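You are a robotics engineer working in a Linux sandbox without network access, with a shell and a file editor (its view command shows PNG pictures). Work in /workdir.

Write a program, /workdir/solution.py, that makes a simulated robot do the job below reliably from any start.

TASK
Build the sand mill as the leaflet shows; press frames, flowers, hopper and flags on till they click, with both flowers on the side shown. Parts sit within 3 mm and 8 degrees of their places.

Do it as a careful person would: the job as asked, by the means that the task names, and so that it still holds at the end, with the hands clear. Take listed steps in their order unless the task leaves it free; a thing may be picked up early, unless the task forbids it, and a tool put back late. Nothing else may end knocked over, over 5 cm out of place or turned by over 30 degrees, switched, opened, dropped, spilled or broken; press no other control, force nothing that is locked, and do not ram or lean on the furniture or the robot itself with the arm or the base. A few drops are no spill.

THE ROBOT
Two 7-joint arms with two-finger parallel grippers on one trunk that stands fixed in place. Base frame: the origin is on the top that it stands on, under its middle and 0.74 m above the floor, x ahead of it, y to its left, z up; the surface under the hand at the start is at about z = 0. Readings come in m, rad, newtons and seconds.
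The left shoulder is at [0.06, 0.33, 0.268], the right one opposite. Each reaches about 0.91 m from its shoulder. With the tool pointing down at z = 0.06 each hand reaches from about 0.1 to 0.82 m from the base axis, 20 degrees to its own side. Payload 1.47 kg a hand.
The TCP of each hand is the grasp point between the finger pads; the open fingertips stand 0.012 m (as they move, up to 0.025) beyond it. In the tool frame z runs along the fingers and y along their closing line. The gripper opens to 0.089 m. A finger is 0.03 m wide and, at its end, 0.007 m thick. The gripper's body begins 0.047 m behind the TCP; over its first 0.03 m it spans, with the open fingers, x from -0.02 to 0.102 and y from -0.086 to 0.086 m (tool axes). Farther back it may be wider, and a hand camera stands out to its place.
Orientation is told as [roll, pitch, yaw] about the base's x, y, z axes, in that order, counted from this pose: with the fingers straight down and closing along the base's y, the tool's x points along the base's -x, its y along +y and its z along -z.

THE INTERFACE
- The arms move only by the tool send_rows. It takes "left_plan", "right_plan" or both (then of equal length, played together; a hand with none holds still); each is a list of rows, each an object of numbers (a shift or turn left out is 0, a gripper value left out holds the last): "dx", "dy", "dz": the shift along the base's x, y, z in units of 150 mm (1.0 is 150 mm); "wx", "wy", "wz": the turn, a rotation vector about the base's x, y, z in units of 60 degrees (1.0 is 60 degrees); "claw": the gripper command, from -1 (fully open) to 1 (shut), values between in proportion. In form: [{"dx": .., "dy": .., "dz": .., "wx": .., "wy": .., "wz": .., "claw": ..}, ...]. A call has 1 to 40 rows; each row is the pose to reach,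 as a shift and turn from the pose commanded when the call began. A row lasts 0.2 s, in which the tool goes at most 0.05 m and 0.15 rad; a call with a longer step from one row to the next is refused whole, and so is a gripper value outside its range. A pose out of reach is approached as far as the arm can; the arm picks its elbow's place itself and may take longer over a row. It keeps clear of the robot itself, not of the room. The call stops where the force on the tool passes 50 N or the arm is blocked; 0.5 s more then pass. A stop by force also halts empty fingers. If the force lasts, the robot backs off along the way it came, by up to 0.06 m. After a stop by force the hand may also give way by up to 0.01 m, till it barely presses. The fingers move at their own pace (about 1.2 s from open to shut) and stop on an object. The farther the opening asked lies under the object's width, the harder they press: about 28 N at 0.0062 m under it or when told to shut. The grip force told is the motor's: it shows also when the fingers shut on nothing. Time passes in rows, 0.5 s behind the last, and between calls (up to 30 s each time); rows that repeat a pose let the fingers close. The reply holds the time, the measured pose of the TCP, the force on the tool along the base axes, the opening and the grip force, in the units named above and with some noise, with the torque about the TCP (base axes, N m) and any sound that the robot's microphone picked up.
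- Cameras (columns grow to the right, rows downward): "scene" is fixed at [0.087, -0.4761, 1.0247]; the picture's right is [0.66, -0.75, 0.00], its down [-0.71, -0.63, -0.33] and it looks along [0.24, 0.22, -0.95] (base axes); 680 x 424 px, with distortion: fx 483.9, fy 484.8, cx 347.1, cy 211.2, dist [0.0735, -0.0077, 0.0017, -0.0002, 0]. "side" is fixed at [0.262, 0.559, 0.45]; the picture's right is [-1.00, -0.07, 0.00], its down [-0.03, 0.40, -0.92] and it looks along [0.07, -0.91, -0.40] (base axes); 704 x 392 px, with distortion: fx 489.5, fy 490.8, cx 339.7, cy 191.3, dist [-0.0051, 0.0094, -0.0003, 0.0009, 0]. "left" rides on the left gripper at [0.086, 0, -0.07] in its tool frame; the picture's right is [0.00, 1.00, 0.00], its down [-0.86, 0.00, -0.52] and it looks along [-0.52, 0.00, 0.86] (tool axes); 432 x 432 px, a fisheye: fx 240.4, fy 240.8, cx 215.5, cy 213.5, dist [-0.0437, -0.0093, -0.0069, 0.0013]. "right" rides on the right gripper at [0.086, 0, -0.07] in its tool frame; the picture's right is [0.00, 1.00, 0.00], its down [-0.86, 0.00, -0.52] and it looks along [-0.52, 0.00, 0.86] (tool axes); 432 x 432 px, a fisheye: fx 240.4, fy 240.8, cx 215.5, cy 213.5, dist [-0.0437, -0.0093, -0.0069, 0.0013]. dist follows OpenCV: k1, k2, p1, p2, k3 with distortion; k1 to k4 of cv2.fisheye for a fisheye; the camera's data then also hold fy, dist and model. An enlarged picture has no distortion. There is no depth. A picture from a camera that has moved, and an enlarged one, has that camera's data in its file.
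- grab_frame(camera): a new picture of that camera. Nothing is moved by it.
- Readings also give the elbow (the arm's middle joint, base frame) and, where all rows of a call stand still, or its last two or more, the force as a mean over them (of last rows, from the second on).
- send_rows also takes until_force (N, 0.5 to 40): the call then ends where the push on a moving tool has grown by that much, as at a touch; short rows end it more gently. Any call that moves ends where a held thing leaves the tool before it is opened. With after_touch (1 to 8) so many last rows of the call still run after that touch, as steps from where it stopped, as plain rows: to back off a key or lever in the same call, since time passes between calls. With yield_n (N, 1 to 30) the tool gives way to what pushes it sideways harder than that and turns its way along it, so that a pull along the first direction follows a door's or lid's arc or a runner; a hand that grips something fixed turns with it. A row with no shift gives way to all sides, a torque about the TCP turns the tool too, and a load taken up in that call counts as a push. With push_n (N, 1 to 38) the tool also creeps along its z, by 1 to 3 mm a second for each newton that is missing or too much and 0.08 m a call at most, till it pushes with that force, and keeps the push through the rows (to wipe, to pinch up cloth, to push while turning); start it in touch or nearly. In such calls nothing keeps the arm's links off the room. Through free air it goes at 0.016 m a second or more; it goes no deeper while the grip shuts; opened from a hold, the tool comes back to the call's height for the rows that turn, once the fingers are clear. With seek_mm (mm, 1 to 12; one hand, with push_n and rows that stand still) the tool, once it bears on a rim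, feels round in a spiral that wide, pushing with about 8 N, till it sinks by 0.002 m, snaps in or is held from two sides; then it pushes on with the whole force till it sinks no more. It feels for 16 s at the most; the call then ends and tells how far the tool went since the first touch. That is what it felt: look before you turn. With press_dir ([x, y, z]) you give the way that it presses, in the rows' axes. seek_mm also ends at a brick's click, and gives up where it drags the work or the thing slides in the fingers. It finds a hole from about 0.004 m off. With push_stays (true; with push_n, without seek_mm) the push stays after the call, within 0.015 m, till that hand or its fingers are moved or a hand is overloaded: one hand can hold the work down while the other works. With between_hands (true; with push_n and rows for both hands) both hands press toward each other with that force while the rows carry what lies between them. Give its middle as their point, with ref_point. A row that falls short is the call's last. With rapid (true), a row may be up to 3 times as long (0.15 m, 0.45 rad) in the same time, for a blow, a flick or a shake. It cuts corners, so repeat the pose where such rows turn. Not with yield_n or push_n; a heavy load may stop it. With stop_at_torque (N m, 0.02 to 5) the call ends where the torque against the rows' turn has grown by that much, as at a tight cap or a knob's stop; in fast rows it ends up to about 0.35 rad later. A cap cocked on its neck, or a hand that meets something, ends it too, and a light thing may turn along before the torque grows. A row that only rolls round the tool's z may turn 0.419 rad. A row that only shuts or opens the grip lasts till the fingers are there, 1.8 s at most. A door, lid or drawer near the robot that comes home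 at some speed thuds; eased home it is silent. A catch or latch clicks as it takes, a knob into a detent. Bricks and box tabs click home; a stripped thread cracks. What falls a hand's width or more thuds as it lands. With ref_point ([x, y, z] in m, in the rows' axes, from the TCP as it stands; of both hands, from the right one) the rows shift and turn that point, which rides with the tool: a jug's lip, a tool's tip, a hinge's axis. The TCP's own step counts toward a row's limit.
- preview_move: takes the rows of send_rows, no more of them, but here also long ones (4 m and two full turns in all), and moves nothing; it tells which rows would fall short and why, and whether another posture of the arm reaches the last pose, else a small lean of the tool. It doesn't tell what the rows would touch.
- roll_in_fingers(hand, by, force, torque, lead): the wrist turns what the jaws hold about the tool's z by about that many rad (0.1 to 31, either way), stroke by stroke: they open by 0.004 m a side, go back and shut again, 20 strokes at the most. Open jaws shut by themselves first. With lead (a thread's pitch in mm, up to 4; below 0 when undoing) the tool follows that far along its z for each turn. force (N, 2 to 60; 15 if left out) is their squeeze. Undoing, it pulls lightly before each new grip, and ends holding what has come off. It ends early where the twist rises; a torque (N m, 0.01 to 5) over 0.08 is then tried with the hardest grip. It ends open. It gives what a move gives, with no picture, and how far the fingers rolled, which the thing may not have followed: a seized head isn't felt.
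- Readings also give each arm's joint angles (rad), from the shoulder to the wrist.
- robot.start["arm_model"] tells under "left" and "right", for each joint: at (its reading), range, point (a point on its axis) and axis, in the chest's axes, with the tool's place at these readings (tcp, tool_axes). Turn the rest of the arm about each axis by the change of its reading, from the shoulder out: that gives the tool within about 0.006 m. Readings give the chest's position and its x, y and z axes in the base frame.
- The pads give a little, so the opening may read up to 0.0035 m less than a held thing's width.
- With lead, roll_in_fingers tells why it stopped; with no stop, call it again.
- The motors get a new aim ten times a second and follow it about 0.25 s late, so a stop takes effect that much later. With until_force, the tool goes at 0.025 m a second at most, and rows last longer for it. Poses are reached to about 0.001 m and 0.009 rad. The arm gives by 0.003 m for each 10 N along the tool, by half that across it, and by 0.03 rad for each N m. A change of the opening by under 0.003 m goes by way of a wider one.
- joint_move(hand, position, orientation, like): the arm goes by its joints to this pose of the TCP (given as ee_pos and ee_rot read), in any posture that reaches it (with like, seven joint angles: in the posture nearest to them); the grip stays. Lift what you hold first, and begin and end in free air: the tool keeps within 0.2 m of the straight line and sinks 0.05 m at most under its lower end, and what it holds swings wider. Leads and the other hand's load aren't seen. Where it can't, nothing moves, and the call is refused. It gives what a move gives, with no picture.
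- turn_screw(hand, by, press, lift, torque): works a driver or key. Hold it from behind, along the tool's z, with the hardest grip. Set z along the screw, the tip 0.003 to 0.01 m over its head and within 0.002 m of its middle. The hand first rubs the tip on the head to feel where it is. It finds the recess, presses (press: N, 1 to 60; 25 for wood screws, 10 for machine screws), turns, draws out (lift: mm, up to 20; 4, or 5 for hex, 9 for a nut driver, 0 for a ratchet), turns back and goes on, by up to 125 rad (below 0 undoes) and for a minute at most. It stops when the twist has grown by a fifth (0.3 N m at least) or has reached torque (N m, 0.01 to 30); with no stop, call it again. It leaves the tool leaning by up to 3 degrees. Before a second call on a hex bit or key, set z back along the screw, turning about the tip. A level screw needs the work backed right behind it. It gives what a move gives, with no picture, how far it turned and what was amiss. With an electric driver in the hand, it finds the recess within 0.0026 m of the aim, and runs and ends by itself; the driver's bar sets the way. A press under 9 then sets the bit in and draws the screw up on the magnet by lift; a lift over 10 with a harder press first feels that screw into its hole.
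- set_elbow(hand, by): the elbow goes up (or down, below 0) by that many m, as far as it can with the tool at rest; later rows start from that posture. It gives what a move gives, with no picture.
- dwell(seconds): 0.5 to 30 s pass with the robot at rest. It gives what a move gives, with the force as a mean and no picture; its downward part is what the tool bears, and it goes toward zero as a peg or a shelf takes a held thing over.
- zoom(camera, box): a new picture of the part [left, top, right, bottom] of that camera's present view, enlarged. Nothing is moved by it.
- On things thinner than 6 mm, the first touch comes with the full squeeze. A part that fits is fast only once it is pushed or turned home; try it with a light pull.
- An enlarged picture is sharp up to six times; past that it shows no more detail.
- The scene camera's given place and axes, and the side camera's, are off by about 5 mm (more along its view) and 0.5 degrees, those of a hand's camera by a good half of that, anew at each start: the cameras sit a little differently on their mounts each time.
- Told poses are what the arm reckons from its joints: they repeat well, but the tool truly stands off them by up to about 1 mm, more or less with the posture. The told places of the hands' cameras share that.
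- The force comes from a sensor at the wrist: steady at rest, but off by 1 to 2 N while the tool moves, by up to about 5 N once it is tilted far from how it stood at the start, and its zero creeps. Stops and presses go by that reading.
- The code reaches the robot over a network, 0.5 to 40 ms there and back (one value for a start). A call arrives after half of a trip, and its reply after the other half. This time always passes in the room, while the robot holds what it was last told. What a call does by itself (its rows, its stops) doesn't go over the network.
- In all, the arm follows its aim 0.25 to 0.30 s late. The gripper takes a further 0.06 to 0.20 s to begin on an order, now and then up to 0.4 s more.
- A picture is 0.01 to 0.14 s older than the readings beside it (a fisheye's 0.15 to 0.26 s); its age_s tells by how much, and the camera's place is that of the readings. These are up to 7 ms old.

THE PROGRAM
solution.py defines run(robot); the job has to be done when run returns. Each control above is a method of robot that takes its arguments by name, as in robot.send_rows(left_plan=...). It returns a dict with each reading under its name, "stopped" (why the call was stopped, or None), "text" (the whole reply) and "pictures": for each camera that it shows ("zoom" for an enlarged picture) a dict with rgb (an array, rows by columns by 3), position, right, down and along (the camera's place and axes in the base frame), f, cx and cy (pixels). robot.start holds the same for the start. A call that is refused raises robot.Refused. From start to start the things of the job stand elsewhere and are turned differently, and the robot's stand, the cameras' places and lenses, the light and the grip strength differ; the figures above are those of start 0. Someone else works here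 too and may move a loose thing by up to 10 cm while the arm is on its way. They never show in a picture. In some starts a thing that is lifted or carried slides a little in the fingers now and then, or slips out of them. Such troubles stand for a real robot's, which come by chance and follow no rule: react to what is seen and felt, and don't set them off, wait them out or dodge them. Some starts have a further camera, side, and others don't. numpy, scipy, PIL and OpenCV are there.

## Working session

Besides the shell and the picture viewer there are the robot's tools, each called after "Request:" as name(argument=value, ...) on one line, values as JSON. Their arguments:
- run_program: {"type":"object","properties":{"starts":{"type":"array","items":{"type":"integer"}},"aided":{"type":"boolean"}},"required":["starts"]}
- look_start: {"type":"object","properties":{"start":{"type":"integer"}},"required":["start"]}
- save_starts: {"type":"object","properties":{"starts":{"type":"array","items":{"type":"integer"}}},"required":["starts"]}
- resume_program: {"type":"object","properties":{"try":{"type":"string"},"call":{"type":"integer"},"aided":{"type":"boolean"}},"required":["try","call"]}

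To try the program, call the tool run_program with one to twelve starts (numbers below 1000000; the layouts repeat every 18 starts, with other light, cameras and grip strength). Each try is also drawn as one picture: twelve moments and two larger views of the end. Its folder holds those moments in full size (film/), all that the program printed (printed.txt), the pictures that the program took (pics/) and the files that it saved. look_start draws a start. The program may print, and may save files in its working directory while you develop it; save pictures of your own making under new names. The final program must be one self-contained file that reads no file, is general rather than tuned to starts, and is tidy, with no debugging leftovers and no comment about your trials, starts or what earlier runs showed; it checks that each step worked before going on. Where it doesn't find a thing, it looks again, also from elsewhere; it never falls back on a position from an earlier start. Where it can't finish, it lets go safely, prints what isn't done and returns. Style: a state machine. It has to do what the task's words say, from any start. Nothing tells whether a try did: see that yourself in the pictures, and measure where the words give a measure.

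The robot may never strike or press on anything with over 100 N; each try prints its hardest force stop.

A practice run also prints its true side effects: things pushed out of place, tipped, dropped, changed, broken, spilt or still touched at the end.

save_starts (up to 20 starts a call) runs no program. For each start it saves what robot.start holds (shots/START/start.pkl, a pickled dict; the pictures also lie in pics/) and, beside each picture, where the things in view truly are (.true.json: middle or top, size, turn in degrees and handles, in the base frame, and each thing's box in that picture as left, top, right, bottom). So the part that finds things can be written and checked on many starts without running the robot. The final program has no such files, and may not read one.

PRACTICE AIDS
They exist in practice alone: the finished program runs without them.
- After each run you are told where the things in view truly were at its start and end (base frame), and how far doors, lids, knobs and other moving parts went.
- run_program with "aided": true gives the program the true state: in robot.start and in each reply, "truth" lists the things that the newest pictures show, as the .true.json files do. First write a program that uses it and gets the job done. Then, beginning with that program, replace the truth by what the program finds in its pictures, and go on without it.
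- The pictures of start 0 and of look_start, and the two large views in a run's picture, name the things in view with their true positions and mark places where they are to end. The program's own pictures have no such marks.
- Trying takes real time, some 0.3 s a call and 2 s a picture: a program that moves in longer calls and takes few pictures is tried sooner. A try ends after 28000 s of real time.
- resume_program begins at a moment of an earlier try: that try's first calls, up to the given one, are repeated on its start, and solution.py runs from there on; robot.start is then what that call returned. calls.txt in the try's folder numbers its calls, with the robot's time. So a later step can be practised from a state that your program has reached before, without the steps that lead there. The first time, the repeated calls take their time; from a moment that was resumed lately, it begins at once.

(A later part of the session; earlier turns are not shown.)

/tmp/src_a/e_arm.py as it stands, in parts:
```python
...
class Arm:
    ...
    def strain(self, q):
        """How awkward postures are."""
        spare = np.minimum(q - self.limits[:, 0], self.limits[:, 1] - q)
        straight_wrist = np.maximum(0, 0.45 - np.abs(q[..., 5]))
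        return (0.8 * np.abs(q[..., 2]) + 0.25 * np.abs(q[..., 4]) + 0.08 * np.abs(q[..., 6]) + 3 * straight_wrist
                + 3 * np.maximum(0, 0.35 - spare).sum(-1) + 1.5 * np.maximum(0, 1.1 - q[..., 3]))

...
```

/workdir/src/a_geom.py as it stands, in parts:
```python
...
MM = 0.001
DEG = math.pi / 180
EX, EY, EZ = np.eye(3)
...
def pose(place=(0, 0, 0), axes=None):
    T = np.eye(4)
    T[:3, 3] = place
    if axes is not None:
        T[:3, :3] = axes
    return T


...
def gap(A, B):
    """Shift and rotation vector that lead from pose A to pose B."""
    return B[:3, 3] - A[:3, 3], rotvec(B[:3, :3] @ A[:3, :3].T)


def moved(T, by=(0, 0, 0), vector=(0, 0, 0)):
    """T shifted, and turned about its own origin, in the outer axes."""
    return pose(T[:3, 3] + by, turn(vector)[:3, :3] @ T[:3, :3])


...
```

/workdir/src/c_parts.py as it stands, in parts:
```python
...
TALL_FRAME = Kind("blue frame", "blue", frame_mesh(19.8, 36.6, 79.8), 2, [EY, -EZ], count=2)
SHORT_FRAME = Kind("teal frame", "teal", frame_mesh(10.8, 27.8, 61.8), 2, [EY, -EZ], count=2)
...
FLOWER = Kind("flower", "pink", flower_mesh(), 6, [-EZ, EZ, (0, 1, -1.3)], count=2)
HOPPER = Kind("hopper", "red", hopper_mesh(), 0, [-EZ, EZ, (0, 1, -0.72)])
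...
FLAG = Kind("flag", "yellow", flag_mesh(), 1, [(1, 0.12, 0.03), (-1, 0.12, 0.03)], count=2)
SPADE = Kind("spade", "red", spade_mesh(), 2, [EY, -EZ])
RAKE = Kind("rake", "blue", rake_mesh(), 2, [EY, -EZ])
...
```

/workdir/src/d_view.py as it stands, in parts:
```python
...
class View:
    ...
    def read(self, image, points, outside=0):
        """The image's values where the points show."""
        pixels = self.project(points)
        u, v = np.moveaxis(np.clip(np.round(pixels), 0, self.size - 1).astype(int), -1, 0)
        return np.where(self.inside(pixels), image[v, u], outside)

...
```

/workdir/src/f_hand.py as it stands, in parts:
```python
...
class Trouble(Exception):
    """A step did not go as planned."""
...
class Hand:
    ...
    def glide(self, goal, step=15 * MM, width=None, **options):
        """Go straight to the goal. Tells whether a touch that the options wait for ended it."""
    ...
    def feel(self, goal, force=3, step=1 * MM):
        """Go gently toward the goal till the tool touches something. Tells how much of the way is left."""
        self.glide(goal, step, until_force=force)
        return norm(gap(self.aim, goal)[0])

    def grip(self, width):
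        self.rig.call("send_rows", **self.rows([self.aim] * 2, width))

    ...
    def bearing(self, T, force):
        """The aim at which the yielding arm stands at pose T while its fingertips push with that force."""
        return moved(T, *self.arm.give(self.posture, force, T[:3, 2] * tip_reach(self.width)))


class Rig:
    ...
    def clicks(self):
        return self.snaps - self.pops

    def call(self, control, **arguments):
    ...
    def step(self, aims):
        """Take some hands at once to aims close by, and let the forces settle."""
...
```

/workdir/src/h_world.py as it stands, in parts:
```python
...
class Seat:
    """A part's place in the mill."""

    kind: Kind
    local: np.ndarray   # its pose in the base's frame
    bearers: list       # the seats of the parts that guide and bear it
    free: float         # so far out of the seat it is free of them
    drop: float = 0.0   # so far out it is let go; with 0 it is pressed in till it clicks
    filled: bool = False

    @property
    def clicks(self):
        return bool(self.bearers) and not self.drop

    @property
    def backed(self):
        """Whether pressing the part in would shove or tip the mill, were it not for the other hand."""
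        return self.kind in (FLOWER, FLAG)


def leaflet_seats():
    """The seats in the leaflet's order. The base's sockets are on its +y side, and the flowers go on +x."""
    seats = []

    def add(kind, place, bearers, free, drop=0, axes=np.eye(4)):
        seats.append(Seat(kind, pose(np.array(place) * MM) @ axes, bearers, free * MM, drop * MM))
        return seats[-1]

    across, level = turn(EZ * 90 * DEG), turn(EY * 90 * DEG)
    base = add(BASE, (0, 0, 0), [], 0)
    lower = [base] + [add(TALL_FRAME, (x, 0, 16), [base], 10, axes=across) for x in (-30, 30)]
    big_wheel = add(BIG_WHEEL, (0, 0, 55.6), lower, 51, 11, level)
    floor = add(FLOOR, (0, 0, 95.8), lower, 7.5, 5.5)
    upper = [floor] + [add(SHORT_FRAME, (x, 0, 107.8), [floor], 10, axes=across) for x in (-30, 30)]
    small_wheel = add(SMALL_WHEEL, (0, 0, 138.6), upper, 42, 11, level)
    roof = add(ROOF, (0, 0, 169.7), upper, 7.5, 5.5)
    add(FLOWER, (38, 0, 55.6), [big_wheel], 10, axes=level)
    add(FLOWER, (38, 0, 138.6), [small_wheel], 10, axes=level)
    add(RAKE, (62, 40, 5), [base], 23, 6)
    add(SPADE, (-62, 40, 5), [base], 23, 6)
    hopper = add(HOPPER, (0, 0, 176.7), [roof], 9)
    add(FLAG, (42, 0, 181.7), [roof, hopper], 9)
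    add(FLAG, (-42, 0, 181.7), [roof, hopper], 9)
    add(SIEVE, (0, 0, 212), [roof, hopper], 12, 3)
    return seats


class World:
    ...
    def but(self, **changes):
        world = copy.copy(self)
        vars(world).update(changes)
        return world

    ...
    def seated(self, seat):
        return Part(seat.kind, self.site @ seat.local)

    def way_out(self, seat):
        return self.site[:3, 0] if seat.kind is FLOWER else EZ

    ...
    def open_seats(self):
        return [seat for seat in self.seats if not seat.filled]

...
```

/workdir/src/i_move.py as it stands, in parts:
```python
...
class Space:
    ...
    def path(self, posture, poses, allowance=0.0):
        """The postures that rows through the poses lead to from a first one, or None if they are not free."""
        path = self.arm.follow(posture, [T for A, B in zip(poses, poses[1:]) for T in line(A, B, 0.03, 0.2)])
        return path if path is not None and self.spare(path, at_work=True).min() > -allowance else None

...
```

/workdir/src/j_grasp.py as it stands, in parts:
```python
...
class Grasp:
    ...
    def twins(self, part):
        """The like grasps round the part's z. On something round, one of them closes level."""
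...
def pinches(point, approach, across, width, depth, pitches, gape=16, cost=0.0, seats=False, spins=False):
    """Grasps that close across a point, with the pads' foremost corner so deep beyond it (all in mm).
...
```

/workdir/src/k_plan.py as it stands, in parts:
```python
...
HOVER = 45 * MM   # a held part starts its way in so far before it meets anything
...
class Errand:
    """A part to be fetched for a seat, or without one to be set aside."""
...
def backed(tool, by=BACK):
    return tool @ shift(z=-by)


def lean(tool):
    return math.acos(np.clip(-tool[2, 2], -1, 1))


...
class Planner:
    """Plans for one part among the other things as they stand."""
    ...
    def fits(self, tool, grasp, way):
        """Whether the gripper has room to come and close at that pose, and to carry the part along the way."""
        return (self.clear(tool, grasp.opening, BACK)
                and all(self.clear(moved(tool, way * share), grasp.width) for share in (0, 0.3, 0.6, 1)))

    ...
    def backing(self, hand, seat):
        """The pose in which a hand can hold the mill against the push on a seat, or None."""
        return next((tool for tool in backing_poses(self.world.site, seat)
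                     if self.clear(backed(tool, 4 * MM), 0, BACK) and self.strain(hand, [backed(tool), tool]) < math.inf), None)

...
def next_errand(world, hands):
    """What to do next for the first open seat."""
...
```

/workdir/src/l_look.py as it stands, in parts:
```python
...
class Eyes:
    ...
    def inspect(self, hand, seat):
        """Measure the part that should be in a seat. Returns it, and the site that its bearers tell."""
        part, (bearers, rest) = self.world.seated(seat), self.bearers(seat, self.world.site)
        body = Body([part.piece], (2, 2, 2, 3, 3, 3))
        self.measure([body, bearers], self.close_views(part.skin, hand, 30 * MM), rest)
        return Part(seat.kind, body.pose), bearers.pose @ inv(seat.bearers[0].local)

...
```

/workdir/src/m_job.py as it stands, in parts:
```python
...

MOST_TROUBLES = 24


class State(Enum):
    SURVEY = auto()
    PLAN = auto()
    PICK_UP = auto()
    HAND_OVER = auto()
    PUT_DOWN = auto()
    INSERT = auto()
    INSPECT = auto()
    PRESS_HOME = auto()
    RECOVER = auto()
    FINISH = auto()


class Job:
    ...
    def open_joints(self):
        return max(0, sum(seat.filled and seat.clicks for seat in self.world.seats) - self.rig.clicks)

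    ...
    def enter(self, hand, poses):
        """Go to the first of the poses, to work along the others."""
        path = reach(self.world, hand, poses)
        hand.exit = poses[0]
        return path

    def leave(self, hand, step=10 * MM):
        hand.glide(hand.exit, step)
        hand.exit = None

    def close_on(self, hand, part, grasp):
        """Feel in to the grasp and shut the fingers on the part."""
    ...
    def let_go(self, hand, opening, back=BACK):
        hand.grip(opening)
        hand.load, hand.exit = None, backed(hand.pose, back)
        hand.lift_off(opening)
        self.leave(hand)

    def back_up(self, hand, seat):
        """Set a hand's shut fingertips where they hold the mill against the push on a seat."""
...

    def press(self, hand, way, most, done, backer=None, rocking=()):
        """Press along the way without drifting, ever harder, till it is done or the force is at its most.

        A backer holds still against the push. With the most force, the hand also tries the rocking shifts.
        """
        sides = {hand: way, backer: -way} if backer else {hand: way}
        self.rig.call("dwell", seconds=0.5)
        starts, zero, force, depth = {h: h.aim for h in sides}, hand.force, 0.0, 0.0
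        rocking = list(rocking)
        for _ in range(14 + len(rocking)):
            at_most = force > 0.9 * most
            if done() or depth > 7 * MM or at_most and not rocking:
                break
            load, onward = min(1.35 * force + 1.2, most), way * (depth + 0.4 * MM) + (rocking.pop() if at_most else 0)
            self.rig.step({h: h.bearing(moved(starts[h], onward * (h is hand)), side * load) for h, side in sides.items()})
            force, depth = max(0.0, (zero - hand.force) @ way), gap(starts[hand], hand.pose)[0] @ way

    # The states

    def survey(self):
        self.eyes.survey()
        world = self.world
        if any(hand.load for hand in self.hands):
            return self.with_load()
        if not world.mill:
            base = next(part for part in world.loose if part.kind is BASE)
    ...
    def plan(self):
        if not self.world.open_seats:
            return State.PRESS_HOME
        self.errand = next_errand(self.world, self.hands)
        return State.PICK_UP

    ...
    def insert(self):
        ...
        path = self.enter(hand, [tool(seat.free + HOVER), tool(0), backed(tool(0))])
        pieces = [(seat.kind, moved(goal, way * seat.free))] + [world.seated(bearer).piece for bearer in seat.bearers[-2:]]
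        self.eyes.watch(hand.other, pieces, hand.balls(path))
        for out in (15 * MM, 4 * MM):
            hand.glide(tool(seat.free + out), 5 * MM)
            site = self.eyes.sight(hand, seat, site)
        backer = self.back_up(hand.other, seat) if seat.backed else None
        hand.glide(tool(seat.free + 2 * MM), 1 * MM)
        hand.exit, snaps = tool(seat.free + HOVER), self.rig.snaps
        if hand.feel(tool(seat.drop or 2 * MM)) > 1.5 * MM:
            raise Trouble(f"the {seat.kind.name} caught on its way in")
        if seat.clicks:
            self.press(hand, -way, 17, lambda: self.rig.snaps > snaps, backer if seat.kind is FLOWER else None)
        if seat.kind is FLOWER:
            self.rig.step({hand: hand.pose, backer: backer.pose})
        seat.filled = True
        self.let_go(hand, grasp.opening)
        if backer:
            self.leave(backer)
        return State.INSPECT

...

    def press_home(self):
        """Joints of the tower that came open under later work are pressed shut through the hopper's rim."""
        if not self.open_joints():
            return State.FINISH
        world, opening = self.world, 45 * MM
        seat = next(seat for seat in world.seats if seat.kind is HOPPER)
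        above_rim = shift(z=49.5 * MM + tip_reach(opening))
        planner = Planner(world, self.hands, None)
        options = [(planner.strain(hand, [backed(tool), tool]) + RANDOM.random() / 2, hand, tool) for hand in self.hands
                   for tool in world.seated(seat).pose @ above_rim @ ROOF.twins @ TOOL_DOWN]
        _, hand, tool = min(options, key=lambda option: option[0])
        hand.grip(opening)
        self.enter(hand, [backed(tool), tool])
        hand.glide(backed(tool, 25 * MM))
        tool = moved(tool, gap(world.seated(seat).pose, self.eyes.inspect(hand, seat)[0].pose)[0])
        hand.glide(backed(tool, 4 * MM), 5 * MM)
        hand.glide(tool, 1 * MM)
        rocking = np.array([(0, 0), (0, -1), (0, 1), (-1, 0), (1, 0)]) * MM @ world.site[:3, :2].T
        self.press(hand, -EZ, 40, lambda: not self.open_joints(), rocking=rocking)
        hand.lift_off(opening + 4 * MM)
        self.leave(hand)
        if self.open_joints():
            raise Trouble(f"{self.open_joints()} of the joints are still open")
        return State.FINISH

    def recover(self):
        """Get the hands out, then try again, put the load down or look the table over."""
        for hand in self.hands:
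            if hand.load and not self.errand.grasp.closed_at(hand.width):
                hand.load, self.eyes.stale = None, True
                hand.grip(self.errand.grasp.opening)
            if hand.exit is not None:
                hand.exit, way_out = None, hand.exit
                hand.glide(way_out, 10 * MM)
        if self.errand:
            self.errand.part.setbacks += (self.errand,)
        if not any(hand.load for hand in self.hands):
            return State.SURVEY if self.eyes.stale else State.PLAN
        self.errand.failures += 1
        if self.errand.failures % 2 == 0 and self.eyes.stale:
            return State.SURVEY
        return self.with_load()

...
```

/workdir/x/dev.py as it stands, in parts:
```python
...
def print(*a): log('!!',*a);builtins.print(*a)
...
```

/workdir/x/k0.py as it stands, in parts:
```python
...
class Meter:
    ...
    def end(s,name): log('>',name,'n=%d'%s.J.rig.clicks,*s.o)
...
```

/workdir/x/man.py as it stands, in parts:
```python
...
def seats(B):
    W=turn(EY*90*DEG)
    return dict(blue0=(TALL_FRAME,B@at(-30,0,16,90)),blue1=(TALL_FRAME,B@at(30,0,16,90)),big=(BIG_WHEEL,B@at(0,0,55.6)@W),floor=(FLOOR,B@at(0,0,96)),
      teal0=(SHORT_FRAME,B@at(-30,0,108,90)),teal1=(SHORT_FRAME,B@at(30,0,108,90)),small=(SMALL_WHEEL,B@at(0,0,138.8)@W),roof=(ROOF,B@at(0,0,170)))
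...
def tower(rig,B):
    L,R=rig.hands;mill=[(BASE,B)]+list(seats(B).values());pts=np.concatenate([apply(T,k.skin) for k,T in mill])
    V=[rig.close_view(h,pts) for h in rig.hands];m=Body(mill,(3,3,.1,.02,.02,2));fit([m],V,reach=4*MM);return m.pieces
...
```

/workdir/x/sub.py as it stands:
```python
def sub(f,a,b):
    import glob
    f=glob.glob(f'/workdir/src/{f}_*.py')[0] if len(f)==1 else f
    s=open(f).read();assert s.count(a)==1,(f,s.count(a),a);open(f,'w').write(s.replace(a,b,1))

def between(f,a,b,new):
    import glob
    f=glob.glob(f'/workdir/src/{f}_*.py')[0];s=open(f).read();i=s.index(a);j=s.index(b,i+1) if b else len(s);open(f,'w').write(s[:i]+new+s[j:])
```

```bash
cd /workdir
cat src/j_grasp.py src/k_plan.py; grep -n -A16 "def gripper_boxes" src/e_arm.py
```

```text
# ---------------------------------------------------------------------------
# Ways to hold the parts
# ---------------------------------------------------------------------------

@dataclass(eq=False)
class Grasp:
    tool: np.ndarray   # the tool's pose in the part's frame
    width: float
    opening: float     # of the fingers on their way in and out
    cost: float
    seats: bool        # whether the part may be put into the mill by it
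    spins: bool        # whether it fits at any turn about the part's z

    def closed_at(self, width):
        """Whether fingers that have stopped at that width hold the part as meant."""
        return abs(width - self.width) < 2 * MM + 0.08 * self.width

    def likeness(self, other):
        """From 1 where the fingertips of both grasps come down in the same places, toward 0."""
        a, b = (apply(g.tool, [(0, side * g.opening / 2, tip_reach(g.opening)) for side in (-1, 1)]) for g in (self, other))
        return math.exp(-min(norm(a - b), norm(a - b[::-1])) / (10 * MM))

    def twins(self, part):
        """The like grasps round the part's z. On something round, one of them closes level."""
        if self.spins or not part.kind.folds:
            level = heading(part.pose[2]) - heading(self.tool[:, 1]) + 90 * DEG
            angles = level + np.arange(0, 360, 15) * DEG
        else:
            angles = np.arange(0, 360, 360 // part.kind.folds) * DEG
        return [replace(self, tool=turn(EZ * angle) @ self.tool) for angle in angles]


def pinches(point, approach, across, width, depth, pitches, gape=16, cost=0.0, seats=False, spins=False):
    """Grasps that close across a point, with the pads' foremost corner so deep beyond it (all in mm).

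    The tool comes along the approach, pitched either way about the closing line, with its camera on either side.
    """
    grasps = []
    for pitch in sorted({sign * pitch * DEG for pitch in pitches for sign in (1, -1)}):
        z = turn(across * pitch)[:3, :3] @ approach
        tips = (point + approach * (depth - 14 * abs(math.sin(pitch)))) * MM
        for y in (across, -across):
            tool = pose(tips - z * tip_reach(width * MM), np.c_[np.cross(y, z), y, z])
            opening = min((width + gape) * MM, WIDE_OPEN)
            grasps.append(Grasp(tool, width * MM, opening, cost + 1.5 * pitch ** 2, seats, spins))
    return grasps


def frame_grasps(notch):
    grasps = pinches((0, 0, notch + 12), -EZ, EY, 7.7, 0, (0, 15, 30), 18, seats=True)
    return grasps + pinches((0, 0, 8), -EY, EX, 55.5, 2.5, (0, 20))


def wheel_grasps(radius):
    grasps = pinches((0, 0, 0), -EX, EY, 2 * radius - 3, 0.6 * radius, (0,), 18, seats=True)
    return grasps + pinches((0, 0, 41), -EX, EY, 6, 8, (0, 25))


def plate_grasps():
    grasps = []
    for x in (0, 18):
        grasps += pinches((x, 0, 6), -EZ, EY, 58, 4.6, (0, 15, 30), cost=x / 20, seats=True)
        grasps += pinches((x, 0, 6), -EZ, EY, 58, 4.6, (0,), 7, cost=1.5 + x / 20, seats=True)
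    return grasps + pinches((24, 0, 6), EZ, EY, 58, 4.6, (0, 20)) + pinches((28, 29, 6), -EY, EZ, 12, 12, (0, 25))


def flower_grasps():
    from_face = pinches((0, 0, 11.5), -EZ, EY, 36.5, 9.3, (20, 30, 40), seats=True)
    camera_on_top = [grasp for grasp in from_face if grasp.tool[2, 0] < 0]
    return (camera_on_top + pinches((0, 0, 11.5), -EZ, EY, 36.5, 8, (0, 55))
            + pinches((0, 0, 0), EZ, EY, 14.8, 7, (0, 25), spins=True))


def tool_grasps(blade):
    grasps = pinches((0, 0, blade), -EZ, EY, 3.8, 0, (0, 15, 25, 35, 45, 60), 9, seats=True)
    return grasps + pinches((0, 0, 32), -EY, EX, 7.6, 2.4, (0,), spins=True)


def flag_grasps():
    grasps = pinches((0, 0, 51), -EZ, EX, 6.8, 0, (0, 15, 30), 12, seats=True)
    for (i, z), (j, depth), (k, gape) in itertools.product(enumerate((26, 19)), enumerate((6, 3.4, 2.4)), enumerate((14, 7))):
        grasps += pinches((0, 0, z), -EX, EY, 6.8, depth, (0, 20, 40), gape, 0.3 * i + 0.4 * j + k, spins=True)
    return grasps


GRASPS = {
    BASE: [grasp for x in (-30, 30) for grasp in pinches((x, 0, 16), -EZ, EX, 18, 10.5, (0, 15), seats=True)],
    TALL_FRAME: frame_grasps(36.6), SHORT_FRAME: frame_grasps(20), BIG_WHEEL: wheel_grasps(32), SMALL_WHEEL: wheel_grasps(24),
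    FLOOR: plate_grasps(), ROOF: plate_grasps(), FLOWER: flower_grasps(), FLAG: flag_grasps(),
    SPADE: tool_grasps(70), RAKE: tool_grasps(62),
    HOPPER: (pinches((0, 0, 39), -EZ, EY, 58.2, 10, (0, 15, 30, 45), seats=True)
             + pinches((0, 0, 39), -EX, EY, 58.2, 10, (0, 20)) + pinches((0, 0, 0), EZ, EY, 15.6, 8, (0, 25))),
    SIEVE: (pinches((0, 0, 28), -EZ, EY, 13, 17, (0, 15, 30), 14, seats=True)
            + pinches((0, 0, 2), EZ, EY, 50, 8, (0, 25, 50)))}


# ---------------------------------------------------------------------------
# Planning: which hand takes a part by which grasp, and where to
# ---------------------------------------------------------------------------

BACK = 60 * MM    # a hand comes and leaves so far along its fingers
HOVER = 45 * MM   # a held part starts its way in so far before it meets anything


@dataclass
class Errand:
    """A part to be fetched for a seat, or without one to be set aside."""

    part: Part
    hand: Hand
    grasp: Grasp
    seat: Seat = None
    handed_over: bool = False
    cost: float = 0.0
    failures: int = 0


def backed(tool, by=BACK):
    return tool @ shift(z=-by)


def lean(tool):
    return math.acos(np.clip(-tool[2, 2], -1, 1))


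def swept_boxes(width, back=0.0):
    """The gripper's boxes with some room round them, drawn out by a way back along the fingers."""
    boxes = gripper_boxes(width)
    margins = np.full((len(boxes), 3), 4 * MM)
    margins[[0, 1, 4, 5]] = (1.2 * MM, 1.2 * MM, 0.7 * MM)
    return boxes + margins[..., None] * (-1, 1) - np.outer(EZ, (back, 0))


def grippers_apart(a, b):
    """Whether two grasps leave each other room to come and go."""
    if a.tool[:3, 2] @ b.tool[:3, 2] > 0.75:
        return False
    for one, other in ((a, b), (b, a)):
        balls = balls_at(inv(one.tool) @ other.tool, box_balls(gripper_boxes(other.opening), 9 * MM))
        if (box_distance(swept_boxes(one.opening, BACK), balls[:, :3]) < balls[:, 3]).any():
            return False
    return True


class Planner:
    """Plans for one part among the other things as they stand."""

    def __init__(self, world, hands, part):
        self.world, self.part = world.without(part), part
        self.points = self.world.points()
        self.spaces = {hand: Space(self.world, hand) for hand in hands}

    def clear(self, tool, width, back=0.0):
        """Whether the gripper touches nothing at that pose and on its way back."""
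        boxes = swept_boxes(width, back)
        corners = apply(tool, box_corners(boxes))
        if corners[:, 2].min() < -1.2 * MM or self.world.wall_gaps(corners).min() < 0:
            return False
        points = self.points[((self.points > corners.min(0)) & (self.points < corners.max(0))).all(1)]
        points = apply(inv(tool), points)[:, None]
        return not ((points > boxes[..., 0]) & (points < boxes[..., 1])).all(2).any()

    def fits(self, tool, grasp, way):
        """Whether the gripper has room to come and close at that pose, and to carry the part along the way."""
        return (self.clear(tool, grasp.opening, BACK)
                and all(self.clear(moved(tool, way * share), grasp.width) for share in (0, 0.3, 0.6, 1)))

    def strain(self, hand, poses):
        """How awkward and how tight a way through the poses is for a hand."""
        space = self.spaces[hand]
        path = space.work(poses)
        if path is None:
            return math.inf
        return hand.arm.strain(path).max() + max(0, 0.8 - space.spare(path, at_work=True).min() / (20 * MM))

    def lift(self):
        """The way up that takes the part above its neighbours."""
        around = np.linalg.norm((self.points - self.part.middle)[:, :2], axis=1) < self.part.kind.radius + 30 * MM
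        return EZ * min(0.13, max(self.points[around, 2].max(initial=0) - self.part.skin[:, 2].min(), 0) + HOVER)

    def picks(self, grasps, useful=lambda hand, grasp, twin: True):
        """The grasps, and the errands that lift the part by a useful twin of them, roughly the best first."""
        lift, setbacks = self.lift(), self.part.setbacks
        twins = [(grasp.cost + 1.5 * lean(self.part.pose @ twin.tool) ** 2 + 0.05 * RANDOM.random()
                  + sum(twin.likeness(errand.grasp) for errand in setbacks), twin, grasp)
                 for grasp in grasps for twin in grasp.twins(self.part)]
        for cost, twin, grasp in sorted(twins, key=lambda entry: entry[0]):
            tool = self.part.pose @ twin.tool
            if lean(tool) < 65 * DEG and self.fits(tool, twin, lift):
                for hand in (hand for hand in self.spaces if useful(hand, grasp, twin)):
                    strain = self.strain(hand, [backed(tool), tool, moved(tool, lift)])
                    strain += 0.4 * sum(errand.hand is hand for errand in setbacks)
                    if strain < math.inf:
                        yield grasp, Errand(self.part, hand, twin, cost=cost + strain)

    def placing(self, hand, grasp, seat):
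        """The cost and the part's pose for the best way to seat it by that grasp."""
        if seat.backed and (seat.local[0, 3] * hand.arm.mirror < 0 or self.backing(hand.other, seat) is None):
            return math.inf, None
        goal, way = self.world.seated(seat).pose, self.world.way_out(seat) * (seat.free + HOVER)
        if seat.kind.folds in (1, 2):
            goals = goal @ seat.kind.twins
        else:
            upright = heading(goal[2]) - heading(-grasp.tool[:, 2])
            goals = [goal @ turn(EZ * (upright + angle * DEG)) for angle in range(0, 360, 30)]
        best = math.inf, None
        for goal in sorted(goals, key=lambda T: lean(T @ grasp.tool)):
            tool = goal @ grasp.tool
            cost = 3 * lean(tool)
            if cost < min(best[0], 4.5) and self.fits(tool, grasp, way):
                cost += self.strain(hand, [moved(tool, way), tool, backed(tool)])
                best = (cost, goal) if cost < best[0] else best
        return best

    def backing(self, hand, seat):
        """The pose in which a hand can hold the mill against the push on a seat, or None."""
        return next((tool for tool in backing_poses(self.world.site, seat)
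                     if self.clear(backed(tool, 4 * MM), 0, BACK) and self.strain(hand, [backed(tool), tool]) < math.inf), None)

    def direct(self, seat):
        """The best errand that takes the part to the seat in one hand, or None."""
        placings = {(hand, grasp): self.placing(hand, grasp, seat)[0]
                    for hand in self.spaces for grasp in GRASPS[seat.kind] if grasp.seats}
        picks = self.picks([grasp for grasp in GRASPS[seat.kind] if grasp.seats],
                           lambda hand, grasp, twin: placings[hand, grasp] < math.inf)
        errands = (replace(errand, seat=seat, cost=errand.cost + placings[errand.hand, grasp]) for grasp, errand in picks)
        return min(itertools.islice(errands, 16), key=lambda errand: errand.cost, default=None)

    def takings(self, hand, seat):
        """The grasps by which a hand can seat the part, the best first."""
        costs = {grasp: grasp.cost + self.placing(hand, grasp, seat)[0] for grasp in GRASPS[seat.kind] if grasp.seats}
        grasps = [grasp for grasp in sorted(costs, key=costs.get) if costs[grasp] < math.inf]
        return [twin for grasp in grasps for twin in grasp.twins(self.part)[::1 if seat.kind.folds else 3]]

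    def meeting(self, giver, given, takings):
        """A grasp for the other hand and the part's pose for a handover, or None."""
        taker = giver.other
        places = lattice((0.26, 0.32, 0.38), np.arange(-0.16, 0.17, 0.04), (0.12, 0.2, 0.28, 0.37)).reshape(-1, 3)
        places = places[self.spaces[giver].things.query(places)[0] > 0.1]
        turns = np.array([pose(axes=R) for R in Rotation.random(1000, RANDOM).as_matrix()])
        for taken in itertools.islice((grasp for grasp in takings if grippers_apart(given, grasp)), 4):
            grasps = {giver: given, taker: taken}
            ease = sum((turns @ grasp.tool)[:, :3, 2] @ (0, hand.arm.mirror, -1) for hand, grasp in grasps.items())
            poses = np.array([moved(axes, RANDOM.choice(places)) for axes in turns[np.argsort(-ease)[:16]] for _ in range(3)])
            costs = 2 * poses[:, 2, 3] + sum(self.spaces[hand].strains(backed(poses @ grasp.tool, 1.5 * BACK))
                                             for hand, grasp in grasps.items())
            for T in poses[np.argsort(costs)[:min(8, np.isfinite(costs).sum())]]:
                giving, taking = T @ given.tool, T @ taken.tool
                paths = {giver: self.spaces[giver].work([giving, backed(giving, 1.5 * BACK)]),
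                         taker: self.spaces[taker].work([backed(taking, 1.5 * BACK), taking])}
                if all(path is not None and self.spaces[hand].spare(path).min() > 0 for hand, path in paths.items()) and all(
                        ball_gaps(hand.arm.balls(path), hand.other.balls(paths[hand.other])).min() > 30 * MM
                        for hand, path in paths.items()):
                    return taken, T
        return None

    def handed_over(self, seat):
        """An errand that takes the part to the seat by way of the other hand, or None."""
        takings = {hand: self.takings(hand.other, seat) for hand in self.spaces}
        picks = self.picks(GRASPS[seat.kind], lambda hand, _, twin: any(grippers_apart(twin, grasp) for grasp in takings[hand]))
        for errand in sorted((errand for _, errand in itertools.islice(picks, 6)), key=lambda errand: errand.cost):
            if self.meeting(errand.hand, errand.grasp, takings[errand.hand]):
                return replace(errand, seat=seat, handed_over=True)
        return None

    def spot(self, hand, grasp):
        """A free place on the table, best in reach of both hands, where the hand can put the part down; or None."""
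        kind, site = self.part.kind, self.world.site
        places = lattice(np.arange(0.1, 0.5, 0.02), np.arange(self.world.low[1] + 0.11, 0.3, 0.02)).reshape(-1, 2)
        feet = np.concatenate([circle(0.1) + h.arm.shoulder[:2] for h in hand.rig.hands] + [circle(0.1)])
        filled = np.r_[self.points[:, :2], apply(site, BASE.skin * 1.3)[:, :2], feet]
        room = cKDTree(filled[spread(filled, 5 * MM)]).query(places)[0] - kind.radius
        costs = (np.linalg.norm(places - (0.28, -0.05), axis=1) + 0.4 * np.linalg.norm(places - self.part.middle[:2], axis=1)
                 - 3 * np.minimum(room, 0.04))
        laid = laid_down(kind, self.part.pose)
        lowest = apply(laid @ grasp.tool, box_corners(swept_boxes(grasp.opening)))[:, 2].min()
        laid = moved(laid, EZ * np.clip(1 * MM - lowest, 0, 15 * MM) - apply(laid, kind.middle) * (1, 1, 0))
        for i in [i for i in np.argsort(costs) if room[i] > 10 * MM][:60:2]:
            options = []
            for yaw in range(0, 360, 45):
                T = shift(*places[i]) @ turn(EZ * yaw * DEG) @ laid
                tool = T @ grasp.tool
                if self.fits(tool, grasp, HOVER * EZ):
                    options.append((self.strain(hand, [moved(tool, HOVER * EZ), tool, backed(tool)]), yaw, T))
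            if options and min(options)[0] < math.inf:
                return min(options)[2]
        return None

    def aside(self):
        """An errand that sets the part aside, or None."""
        if self.part.asides > 2 or self.part.in_holder and self.part.kind is not FLOWER:
            return None
        errands = [errand for _, errand in itertools.islice(self.picks(GRASPS[self.part.kind]), 6)]
        errands.sort(key=lambda errand: errand.cost)
        return next((errand for errand in errands if self.spot(errand.hand, errand.grasp) is not None), None)


def lies_on(part, under):
    """Whether some of the part is straight above the other."""
    skin, below = part.skin, under.skin
    pairs = cKDTree(skin[:, :2]).sparse_distance_matrix(cKDTree(below[:, :2]), 1.5 * MM, output_type="ndarray")
    return len(pairs) > 0 and skin[pairs["i"], 2].mean() > below[pairs["j"], 2].mean()


def errand_for(world, hands, part, seat):
    """The errand that gets the part to its seat, or else to a free place from where it may get there; or None."""
    planner = Planner(world, hands, part)
    if seat and not any(planner.takings(hand, seat) for hand in hands):
        return None
    return seat and (planner.direct(seat) or planner.handed_over(seat)) or planner.aside()


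def freeing_errand(world, hands, part, seat=None, depth=2):
    """The errand for the part, or else one that clears away what hinders it; or None."""
    hindrances = [other for other in world.loose if other is not part and other.kind is FLAG and lies_on(other, part)]
    errand = None if hindrances else errand_for(world, hands, part, seat)
    if errand or not depth:
        return errand
    if not hindrances:
        def distance(other):
            return min(norm(other.middle - part.middle), 0.4 * norm(other.middle - world.seated(seat).middle) if seat else 1)

        around = sorted((other for other in world.loose if other is not part and distance(other) < 0.12), key=distance)
        groups = [[other] for other in around] + [around] * (len(around) > 1)
        hindrances = next((group for group in groups if errand_for(world.without(*group), hands, part, seat)), [])
    clearing = (freeing_errand(world, hands, other, depth=depth - 1) for other in hindrances)
    return next(filter(None, clearing), None) or errand_for(world, hands, part, seat)


def backing_poses(site, seat):
    """Poses in which shut fingertips hold the mill against the push on a seat, the best first.

    For a flower they stand against the short end of its axle, for a flag just over the roof's other end.
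    """
    x, _, z = seat.local[:3, 3]
    if seat.kind is FLOWER:
        touch = pose((-36 * MM, 0, z), np.c_[EZ, -EY, EX])
        stances, aside = ((20, 0, 13), (30, 0, 14), (30, 90, 6.5), (30, -90, 6.5)), 3.5
    else:
        end = -np.sign(x)
        touch = pose((46 * MM * end, -25 * MM, z + 0.8 * MM), np.c_[EX * end, -EY * end, -EZ])
        stances, aside = ((40, 90, 7), (40, -90, 7), (30, 90, 7), (30, -90, 7)), 0
    return [site @ touch @ turn(EZ * roll * DEG) @ turn(EY * -pitch * DEG) @ shift(-edge * MM, aside * MM, -tip_reach(0))
            @ turn(EZ * spin * DEG) for roll in (0, 30, -30) for pitch, spin, edge in stances]


def crowding(world):
    """The loose parts that lie where the mill is to be, or too near it to be picked up once it has grown."""
    footprint = cKDTree(apply(world.site, BASE.skin)[:, :2])
    parts = []
    for part in world.loose:
        if part.kind is not BASE:
            x, y, _ = np.abs(apply(inv(world.site), part.middle))
            by_tower = math.hypot(max(x - 0.05, 0), max(y - 0.03, 0)) < 0.07 and part.kind not in (TALL_FRAME, BIG_WHEEL)
            if by_tower or footprint.query(part.skin[:, :2])[0].min() < 5 * MM:
                parts.append(part)
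    return parts


def workable(world, hands):
    """Whether the hands have room for the flowers, the tools and the flags at the world's site."""
    tools = [part for part in world.loose if part.kind in (RAKE, SPADE)]
    for seat in world.seats:
        if seat.kind in (FLOWER, RAKE, SPADE, FLAG):
            planner = Planner(world.before(seat).but(loose=tools), hands, world.seated(seat))
            if not any(planner.placing(hand, grasp, seat)[0] < math.inf for hand in hands[seat.kind is not FLAG:]
                       for grasp in GRASPS[seat.kind] if grasp.seats):
                return False
    return True


def choose_site(world, hands, base):
    """Where to build: where the base lies if that will do, or else close by with the flowers' side to the right."""
    sites = [shift(x, base.pose[1, 3] + y) @ turn(EZ * -90 * DEG)
             for x in np.arange(0.24, 0.41, 0.02) for y in np.arange(-0.08, 0.09, 0.02)]
    if abs(wrap(heading(base.pose[:, 0]) + 90 * DEG)) < 15 * DEG:
        sites.append(base.pose)
    fixed = world.but(loose=[]).points()
    fixed = cKDTree(fixed[fixed[:, 2] < 0.05, :2])
    options = []
    for site in sites:
        crowd = crowding(world.but(site=site))
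        room = fixed.query(apply(site, BASE.skin[::5])[:, :2])[0].min()
        if room > (0 if site is base.pose else 10 * MM) and not any(part.kind in (SHORT_FRAME, RAKE, SPADE) for part in crowd):
            cost = norm(gap(site, base.pose)[0]) + abs(site[0, 3] - 0.32) + 0.1 * (len(crowd) + (site is not base.pose))
            options.append((cost, world.but(site=site).without(base, *crowd)))
    for _, option in sorted(options, key=lambda entry: entry[0]):
        if workable(option, hands):
            return option.site
    raise Lost("there is no room to build the mill")


def next_errand(world, hands):
    """What to do next for the first open seat."""
    seat = world.open_seats[0]
    crowd = crowding(world) if len(world.mill) <= 1 else []
    wanted = [(part, None) for part in crowd] or [(part, seat) for part in world.loose if part.kind is seat.kind]
    for depth in (0, 2):
        errands = [errand for part, goal in wanted if (errand := freeing_errand(world, hands, part, goal, depth))]
        if errands:
            return min(errands, key=lambda errand: (errand.seat is None, errand.handed_over, errand.cost))
    raise Lost(f"no way was found to fetch the {seat.kind.name}")


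32:def gripper_boxes(width):
33-    """The gripper at that opening as boxes in the tool frame: n x 3 axes x (from, to)."""
34-    finger = FINGER_BOXES.reshape(-1, 3, 2) * MM + np.array([0, width / 2, tip_reach(width)])[:, None]
35-    other = finger.copy()
36-    other[:, 1] = -finger[:, 1, ::-1]
37-    links = np.array([(-10, 10), (-42, 42), (-85, -44)]) * MM + np.outer(EY, (-width / 2, width / 2))
38-    return np.concatenate([finger, other, [links], PALM_BOXES.reshape(-1, 3, 2) * MM])
39-
40-
41-def box_corners(boxes):
42-    return np.array([corner for box in boxes for corner in itertools.product(*box)])
43-
44-
45-def box_triangles(boxes, margin=0.0):
46-    return np.concatenate([
47-        prism(oblong(*(np.ptp(box[:2], axis=1) / 2 + margin)) + box[:2].mean(1), box[2, 0] - margin,
48-              box[2, 1] + margin).triangles for box in boxes])
```

```bash
cd /workdir; cat x/sub.py; python3 - <<'E'
import sys;sys.path.insert(0,'x')
from sub import *
sub('j','''GRASPS = {
''','''def waist_grasps(notch):
    """Grasps from the side on a frame that stands in the finished tower."""
    return [grasp for gape, cost in ((12, 0), (5, 1)) for depth in (7, 4)
            for grasp in pinches((0, 0, notch - 5), -EY, EX, 50.5, depth, (15, 25, 35, 45), gape, cost + 2 / depth)]


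GRASPS = {
''')
sub('j','''            + pinches((0, 0, 2), EZ, EY, 50, 8, (0, 25, 50)))}
''','''            + pinches((0, 0, 2), EZ, EY, 50, 8, (0, 25, 50)))}
WAIST_GRASPS = {TALL_FRAME: waist_grasps(36.6), SHORT_FRAME: waist_grasps(27.8)}
''')
sub('h','''    filled: bool = False
''','''    filled: bool = False
    reseats: int = 0    # how often its part has been pressed in anew
''')
sub('h','''    add(RAKE, (62, 40, 5), [base], 23, 6)
    add(SPADE, (-62, 40, 5), [base], 23, 6)
    hopper = add(HOPPER, (0, 0, 176.7), [roof], 9)
''','''    hopper = add(HOPPER, (0, 0, 176.7), [roof], 9)
    add(RAKE, (62, 40, 5), [base], 23, 6)
    add(SPADE, (-62, 40, 5), [base], 23, 6)
''')
sub('k','''def backing_poses(site, seat):''','''def reseating_errand(world, hands, seat):
    """The best way to take hold of a seated part once more, or None."""
    part = world.seated(seat)
    planner = Planner(world.but(seats=[other for other in world.seats if other is not seat]), hands, part)
    grasps = WAIST_GRASPS.get(seat.kind) or [grasp for grasp in GRASPS[seat.kind] if grasp.seats]
    errands = []
    for grasp in (twin for grasp in grasps for twin in grasp.twins(part)):
        tool = part.pose @ grasp.tool
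        if lean(tool) < 80 * DEG and planner.fits(tool, grasp, 3 * MM * world.way_out(seat)):
            errands += [Errand(part, hand, grasp, seat, cost=grasp.cost + planner.strain(hand, [backed(tool), tool]))
                        for hand in hands if planner.may_press(hand, seat)]
    return min((errand for errand in errands if errand.cost < math.inf), key=lambda errand: errand.cost, default=None)


def backing_poses(site, seat):''')
sub('k','''    def placing(self, hand, grasp, seat):
        """The cost and the part's pose for the best way to seat it by that grasp."""
        if seat.backed and (seat.local[0, 3] * hand.arm.mirror < 0 or self.backing(hand.other, seat) is None):
''','''    def may_press(self, hand, seat):
        """Whether the other hand can back this one up at the seat, if that is needed."""
        return not seat.backed or seat.local[0, 3] * hand.arm.mirror > 0 and self.backing(hand.other, seat) is not None

    def placing(self, hand, grasp, seat):
        """The cost and the part's pose for the best way to seat it by that grasp."""
        if not self.may_press(hand, seat):
''')
sub('m','    PRESS_HOME = auto()\n','    RESEAT = auto()\n')
sub('m','MOST_TROUBLES = 24\n','''MOST_TROUBLES = 24
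# A joint that comes open is heard, not seen. The lower a kind's number, the sooner it is suspected.
FIRMNESS = {TALL_FRAME: 0, SHORT_FRAME: 0.5, HOPPER: 1.2, FLAG: 1.6, FLOWER: 2.6}
''')
sub('m','''        if not self.world.open_seats:
            return State.PRESS_HOME
        self.errand = next_errand(self.world, self.hands)
''','''        """Open joints are mended before the tools bar the way to the frames, and again at the end."""
        world = self.world
        if self.open_joints() and (not world.open_seats or world.open_seats[0].kind is RAKE):
            suspects = [seat for seat in world.seats if seat.filled and seat.clicks and seat.reseats + FIRMNESS[seat.kind] < 3.1]
            for seat in sorted(suspects, key=lambda seat: seat.reseats + FIRMNESS[seat.kind]):
                seat.reseats += 1
                self.errand = reseating_errand(world, self.hands, seat)
                if self.errand:
                    return State.RESEAT
        if not world.open_seats:
            return State.FINISH
        self.errand = next_errand(world, self.hands)
''')
between('m','    def press(self, hand, way','    # The states','''    def press(self, hand, seat, backer):
        """Press the held part into its seat without drifting, ever harder, till it clicks. Tells whether it did."""
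        way, most = -self.world.way_out(seat), 16 if seat.kind is TALL_FRAME else 5
        sides = {hand: way, backer: -way} if seat.kind is FLOWER else {hand: way}
        self.rig.call("dwell", seconds=0.5)
        starts, zero, snaps, force, depth = {h: h.aim for h in sides}, hand.force, self.rig.snaps, 0.0, 0.0
        for _ in range(14):
            if self.rig.snaps > snaps or depth > 7 * MM or force > 0.85 * most:
                break
            load, onward = min(1.35 * force + 1.2, most - 1), way * (depth + 0.4 * MM)
            self.rig.step({h: h.bearing(moved(starts[h], onward * (h is hand)), side * load) for h, side in sides.items()})
            force, depth = max(0.0, (zero - hand.force) @ way), gap(starts[hand], hand.pose)[0] @ way
        if seat.kind is FLOWER:
            self.rig.step({h: h.pose for h in sides})
        return self.rig.snaps > snaps

''')
between('m','        hand.exit, snaps = tool(seat.free + HOVER)','        seat.filled = True\n        self.let_go(hand, grasp.opening)\n        if backer','''        hand.exit = tool(seat.free + HOVER)
        if hand.feel(tool(seat.drop or 2 * MM)) > 1.5 * MM:
            raise Trouble(f"the {seat.kind.name} caught on its way in")
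        if seat.clicks and not self.press(hand, seat, backer):
            raise Trouble(f"the {seat.kind.name} did not click")
''')
between('m','    def press_home(self):','    def recover(self):','''    def reseat(self):
        """Draw a part a little way out of its seat and press it in again."""
        hand, grasp, seat = self.errand.hand, self.errand.grasp, self.errand.seat
        tool = self.errand.part.pose @ grasp.tool
        hand.grip(grasp.opening)
        self.enter(hand, [backed(tool), tool])
        hand.glide(backed(tool, 40 * MM))
        self.close_on(hand, self.eyes.inspect(hand, seat)[0], grasp)
        try:
            backer = self.back_up(hand.other, seat) if seat.backed else None
            hand.glide(moved(hand.aim, 2.5 * MM * self.world.way_out(seat)), 1 * MM)
            self.press(hand, seat, backer)
        finally:
            self.let_go(hand, grasp.opening)
        if backer:
            self.leave(backer)
        return State.INSPECT

''')
E
cat > x/t17.py <<'E'
exec(open('x/ld.py').read())
for run,call in(('037_start11',683),('037_start11',434),('037_start0',738),('037_start0',498),('037_start8',496),('037_start16',541)):
    J=load(run,call)
    S=pickle.load(open(f'runs/{run}/snap.pkl','rb'))[call]
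    for new,old in zip((11,12,13),(13,11,12)): J.world.seats[new].local=S['locals'][old];J.world.seats[new].filled=S['filled'][old]
    for i in(1,2,5,6,11,14,15,9):
        s=J.world.seats[i]
        if s.filled:
            t=time.time();e=reseating_errand(J.world,J.hands,s);print(run,call,i,e and (e.hand.name,'lean %d'%(lean(e.part.pose@e.grasp.tool)/DEG),round(e.grasp.opening/MM),round(float(e.cost),2)),'%.1fs'%(time.time()-t))
E
OMP_NUM_THREADS=1 python3 x/t17.py; grep -n -B1 -A6 "^FINGER_BOXES" src/e_arm.py
```

```text
def sub(f,a,b):
    import glob
    f=glob.glob(f'/workdir/src/{f}_*.py')[0] if len(f)==1 else f
    s=open(f).read();assert s.count(a)==1,(f,s.count(a),a);open(f,'w').write(s.replace(a,b,1))

def between(f,a,b,new):
    import glob
    f=glob.glob(f'/workdir/src/{f}_*.py')[0];s=open(f).read();i=s.index(a);j=s.index(b,i+1) if b else len(s);open(f,'w').write(s[:i]+new+s[j:])
037_start11 683 1 None 0.5s
037_start11 683 2 None 0.5s
037_start11 683 5 ('right', 'lean 65', 62, 0.76) 1.1s
037_start11 683 6 ('right', 'lean 74', 62, 0.88) 1.1s
037_start11 683 11 ('left', 'lean 0', 74, 0.0) 4.2s
037_start11 683 14 ('right', 'lean 0', 19, 0.06) 0.5s
037_start11 683 15 ('left', 'lean 0', 19, 0.08) 0.5s
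037_start11 683 9 ('right', 'lean 72', 52, 1.06) 0.4s
037_start11 434 1 ('right', 'lean 55', 62, 0.97) 1.0s
037_start11 434 2 ('right', 'lean 54', 62, 1.35) 1.0s
037_start11 434 5 ('right', 'lean 65', 62, 0.74) 1.1s
037_start11 434 6 ('right', 'lean 74', 62, 0.88) 1.1s
037_start11 434 9 ('right', 'lean 64', 52, 0.97) 0.6s
037_start0 738 1 None 0.5s
037_start0 738 2 None 0.5s
037_start0 738 5 ('right', 'lean 75', 62, 0.6) 1.1s
037_start0 738 6 ('right', 'lean 74', 62, 0.69) 1.1s
037_start0 738 11 ('right', 'lean 0', 74, 0.07) 4.0s
037_start0 738 14 ('right', 'lean 0', 19, 0.01) 0.5s
037_start0 738 15 ('left', 'lean 0', 19, 0.09) 0.5s
037_start0 738 9 ('right', 'lean 72', 52, 1.07) 0.4s
037_start0 498 1 ('left', 'lean 65', 62, 0.93) 0.9s
037_start0 498 2 ('right', 'lean 54', 62, 1.16) 1.0s
037_start0 498 5 ('right', 'lean 75', 62, 0.6) 1.1s
037_start0 498 6 ('right', 'lean 74', 62, 0.69) 1.0s
037_start0 498 9 ('right', 'lean 64', 52, 0.79) 0.5s
037_start8 496 1 ('right', 'lean 55', 62, 0.97) 0.7s
037_start8 496 2 ('right', 'lean 54', 62, 1.39) 0.7s
037_start8 496 5 ('right', 'lean 75', 62, 0.55) 0.8s
037_start8 496 6 ('right', 'lean 74', 62, 0.89) 0.8s
037_start8 496 9 ('right', 'lean 59', 52, 1.42) 0.4s
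037_start16 541 1 ('right', 'lean 55', 62, 0.97) 0.7s
037_start16 541 2 ('right', 'lean 54', 62, 1.41) 0.7s
037_start16 541 5 ('right', 'lean 65', 62, 0.76) 0.8s
037_start16 541 6 ('right', 'lean 74', 62, 0.96) 0.8s
037_start16 541 9 ('right', 'lean 64', 52, 1.15) 0.4s
6-# Boxes in mm (x, y and z, each from and to). A finger's count from its pad's tip, the others from the TCP.
7:FINGER_BOXES = np.array([(-15, 15, 0, 7, -38, 0), (-9, 9, 0, 12, -38, -10), (-15, 15, 3, 19, -54, -38),
8-                         (-10, 10, 10, 34, -69, -48)])
9-PALM_BOXES = np.array([(-22, 22, -53, 53, -77, -47), (-32, 32, -53, 53, -110, -77), (-39, 39, -50, 50, -150, -110),
10-                       (66, 104, -16, 16, -100, -58), (30, 80, -6, 6, -120, -85)])
11-JOINT_GIVE = np.array([0.8, 0.8, 1.2, 1.4, 1.4, 1.2, 1.2]) * 1e-3   # rad for each N m
12-# Balls in the base frame (centre and radius) that hold the stand between the arms.
13-TRUNK_BALLS = np.array([(0, 0, 0.02, 0.055), (0, 0, 0.06, 0.055), (0, 0, 0.1, 0.045), (0.045, 0, 0.105, 0.04),
```

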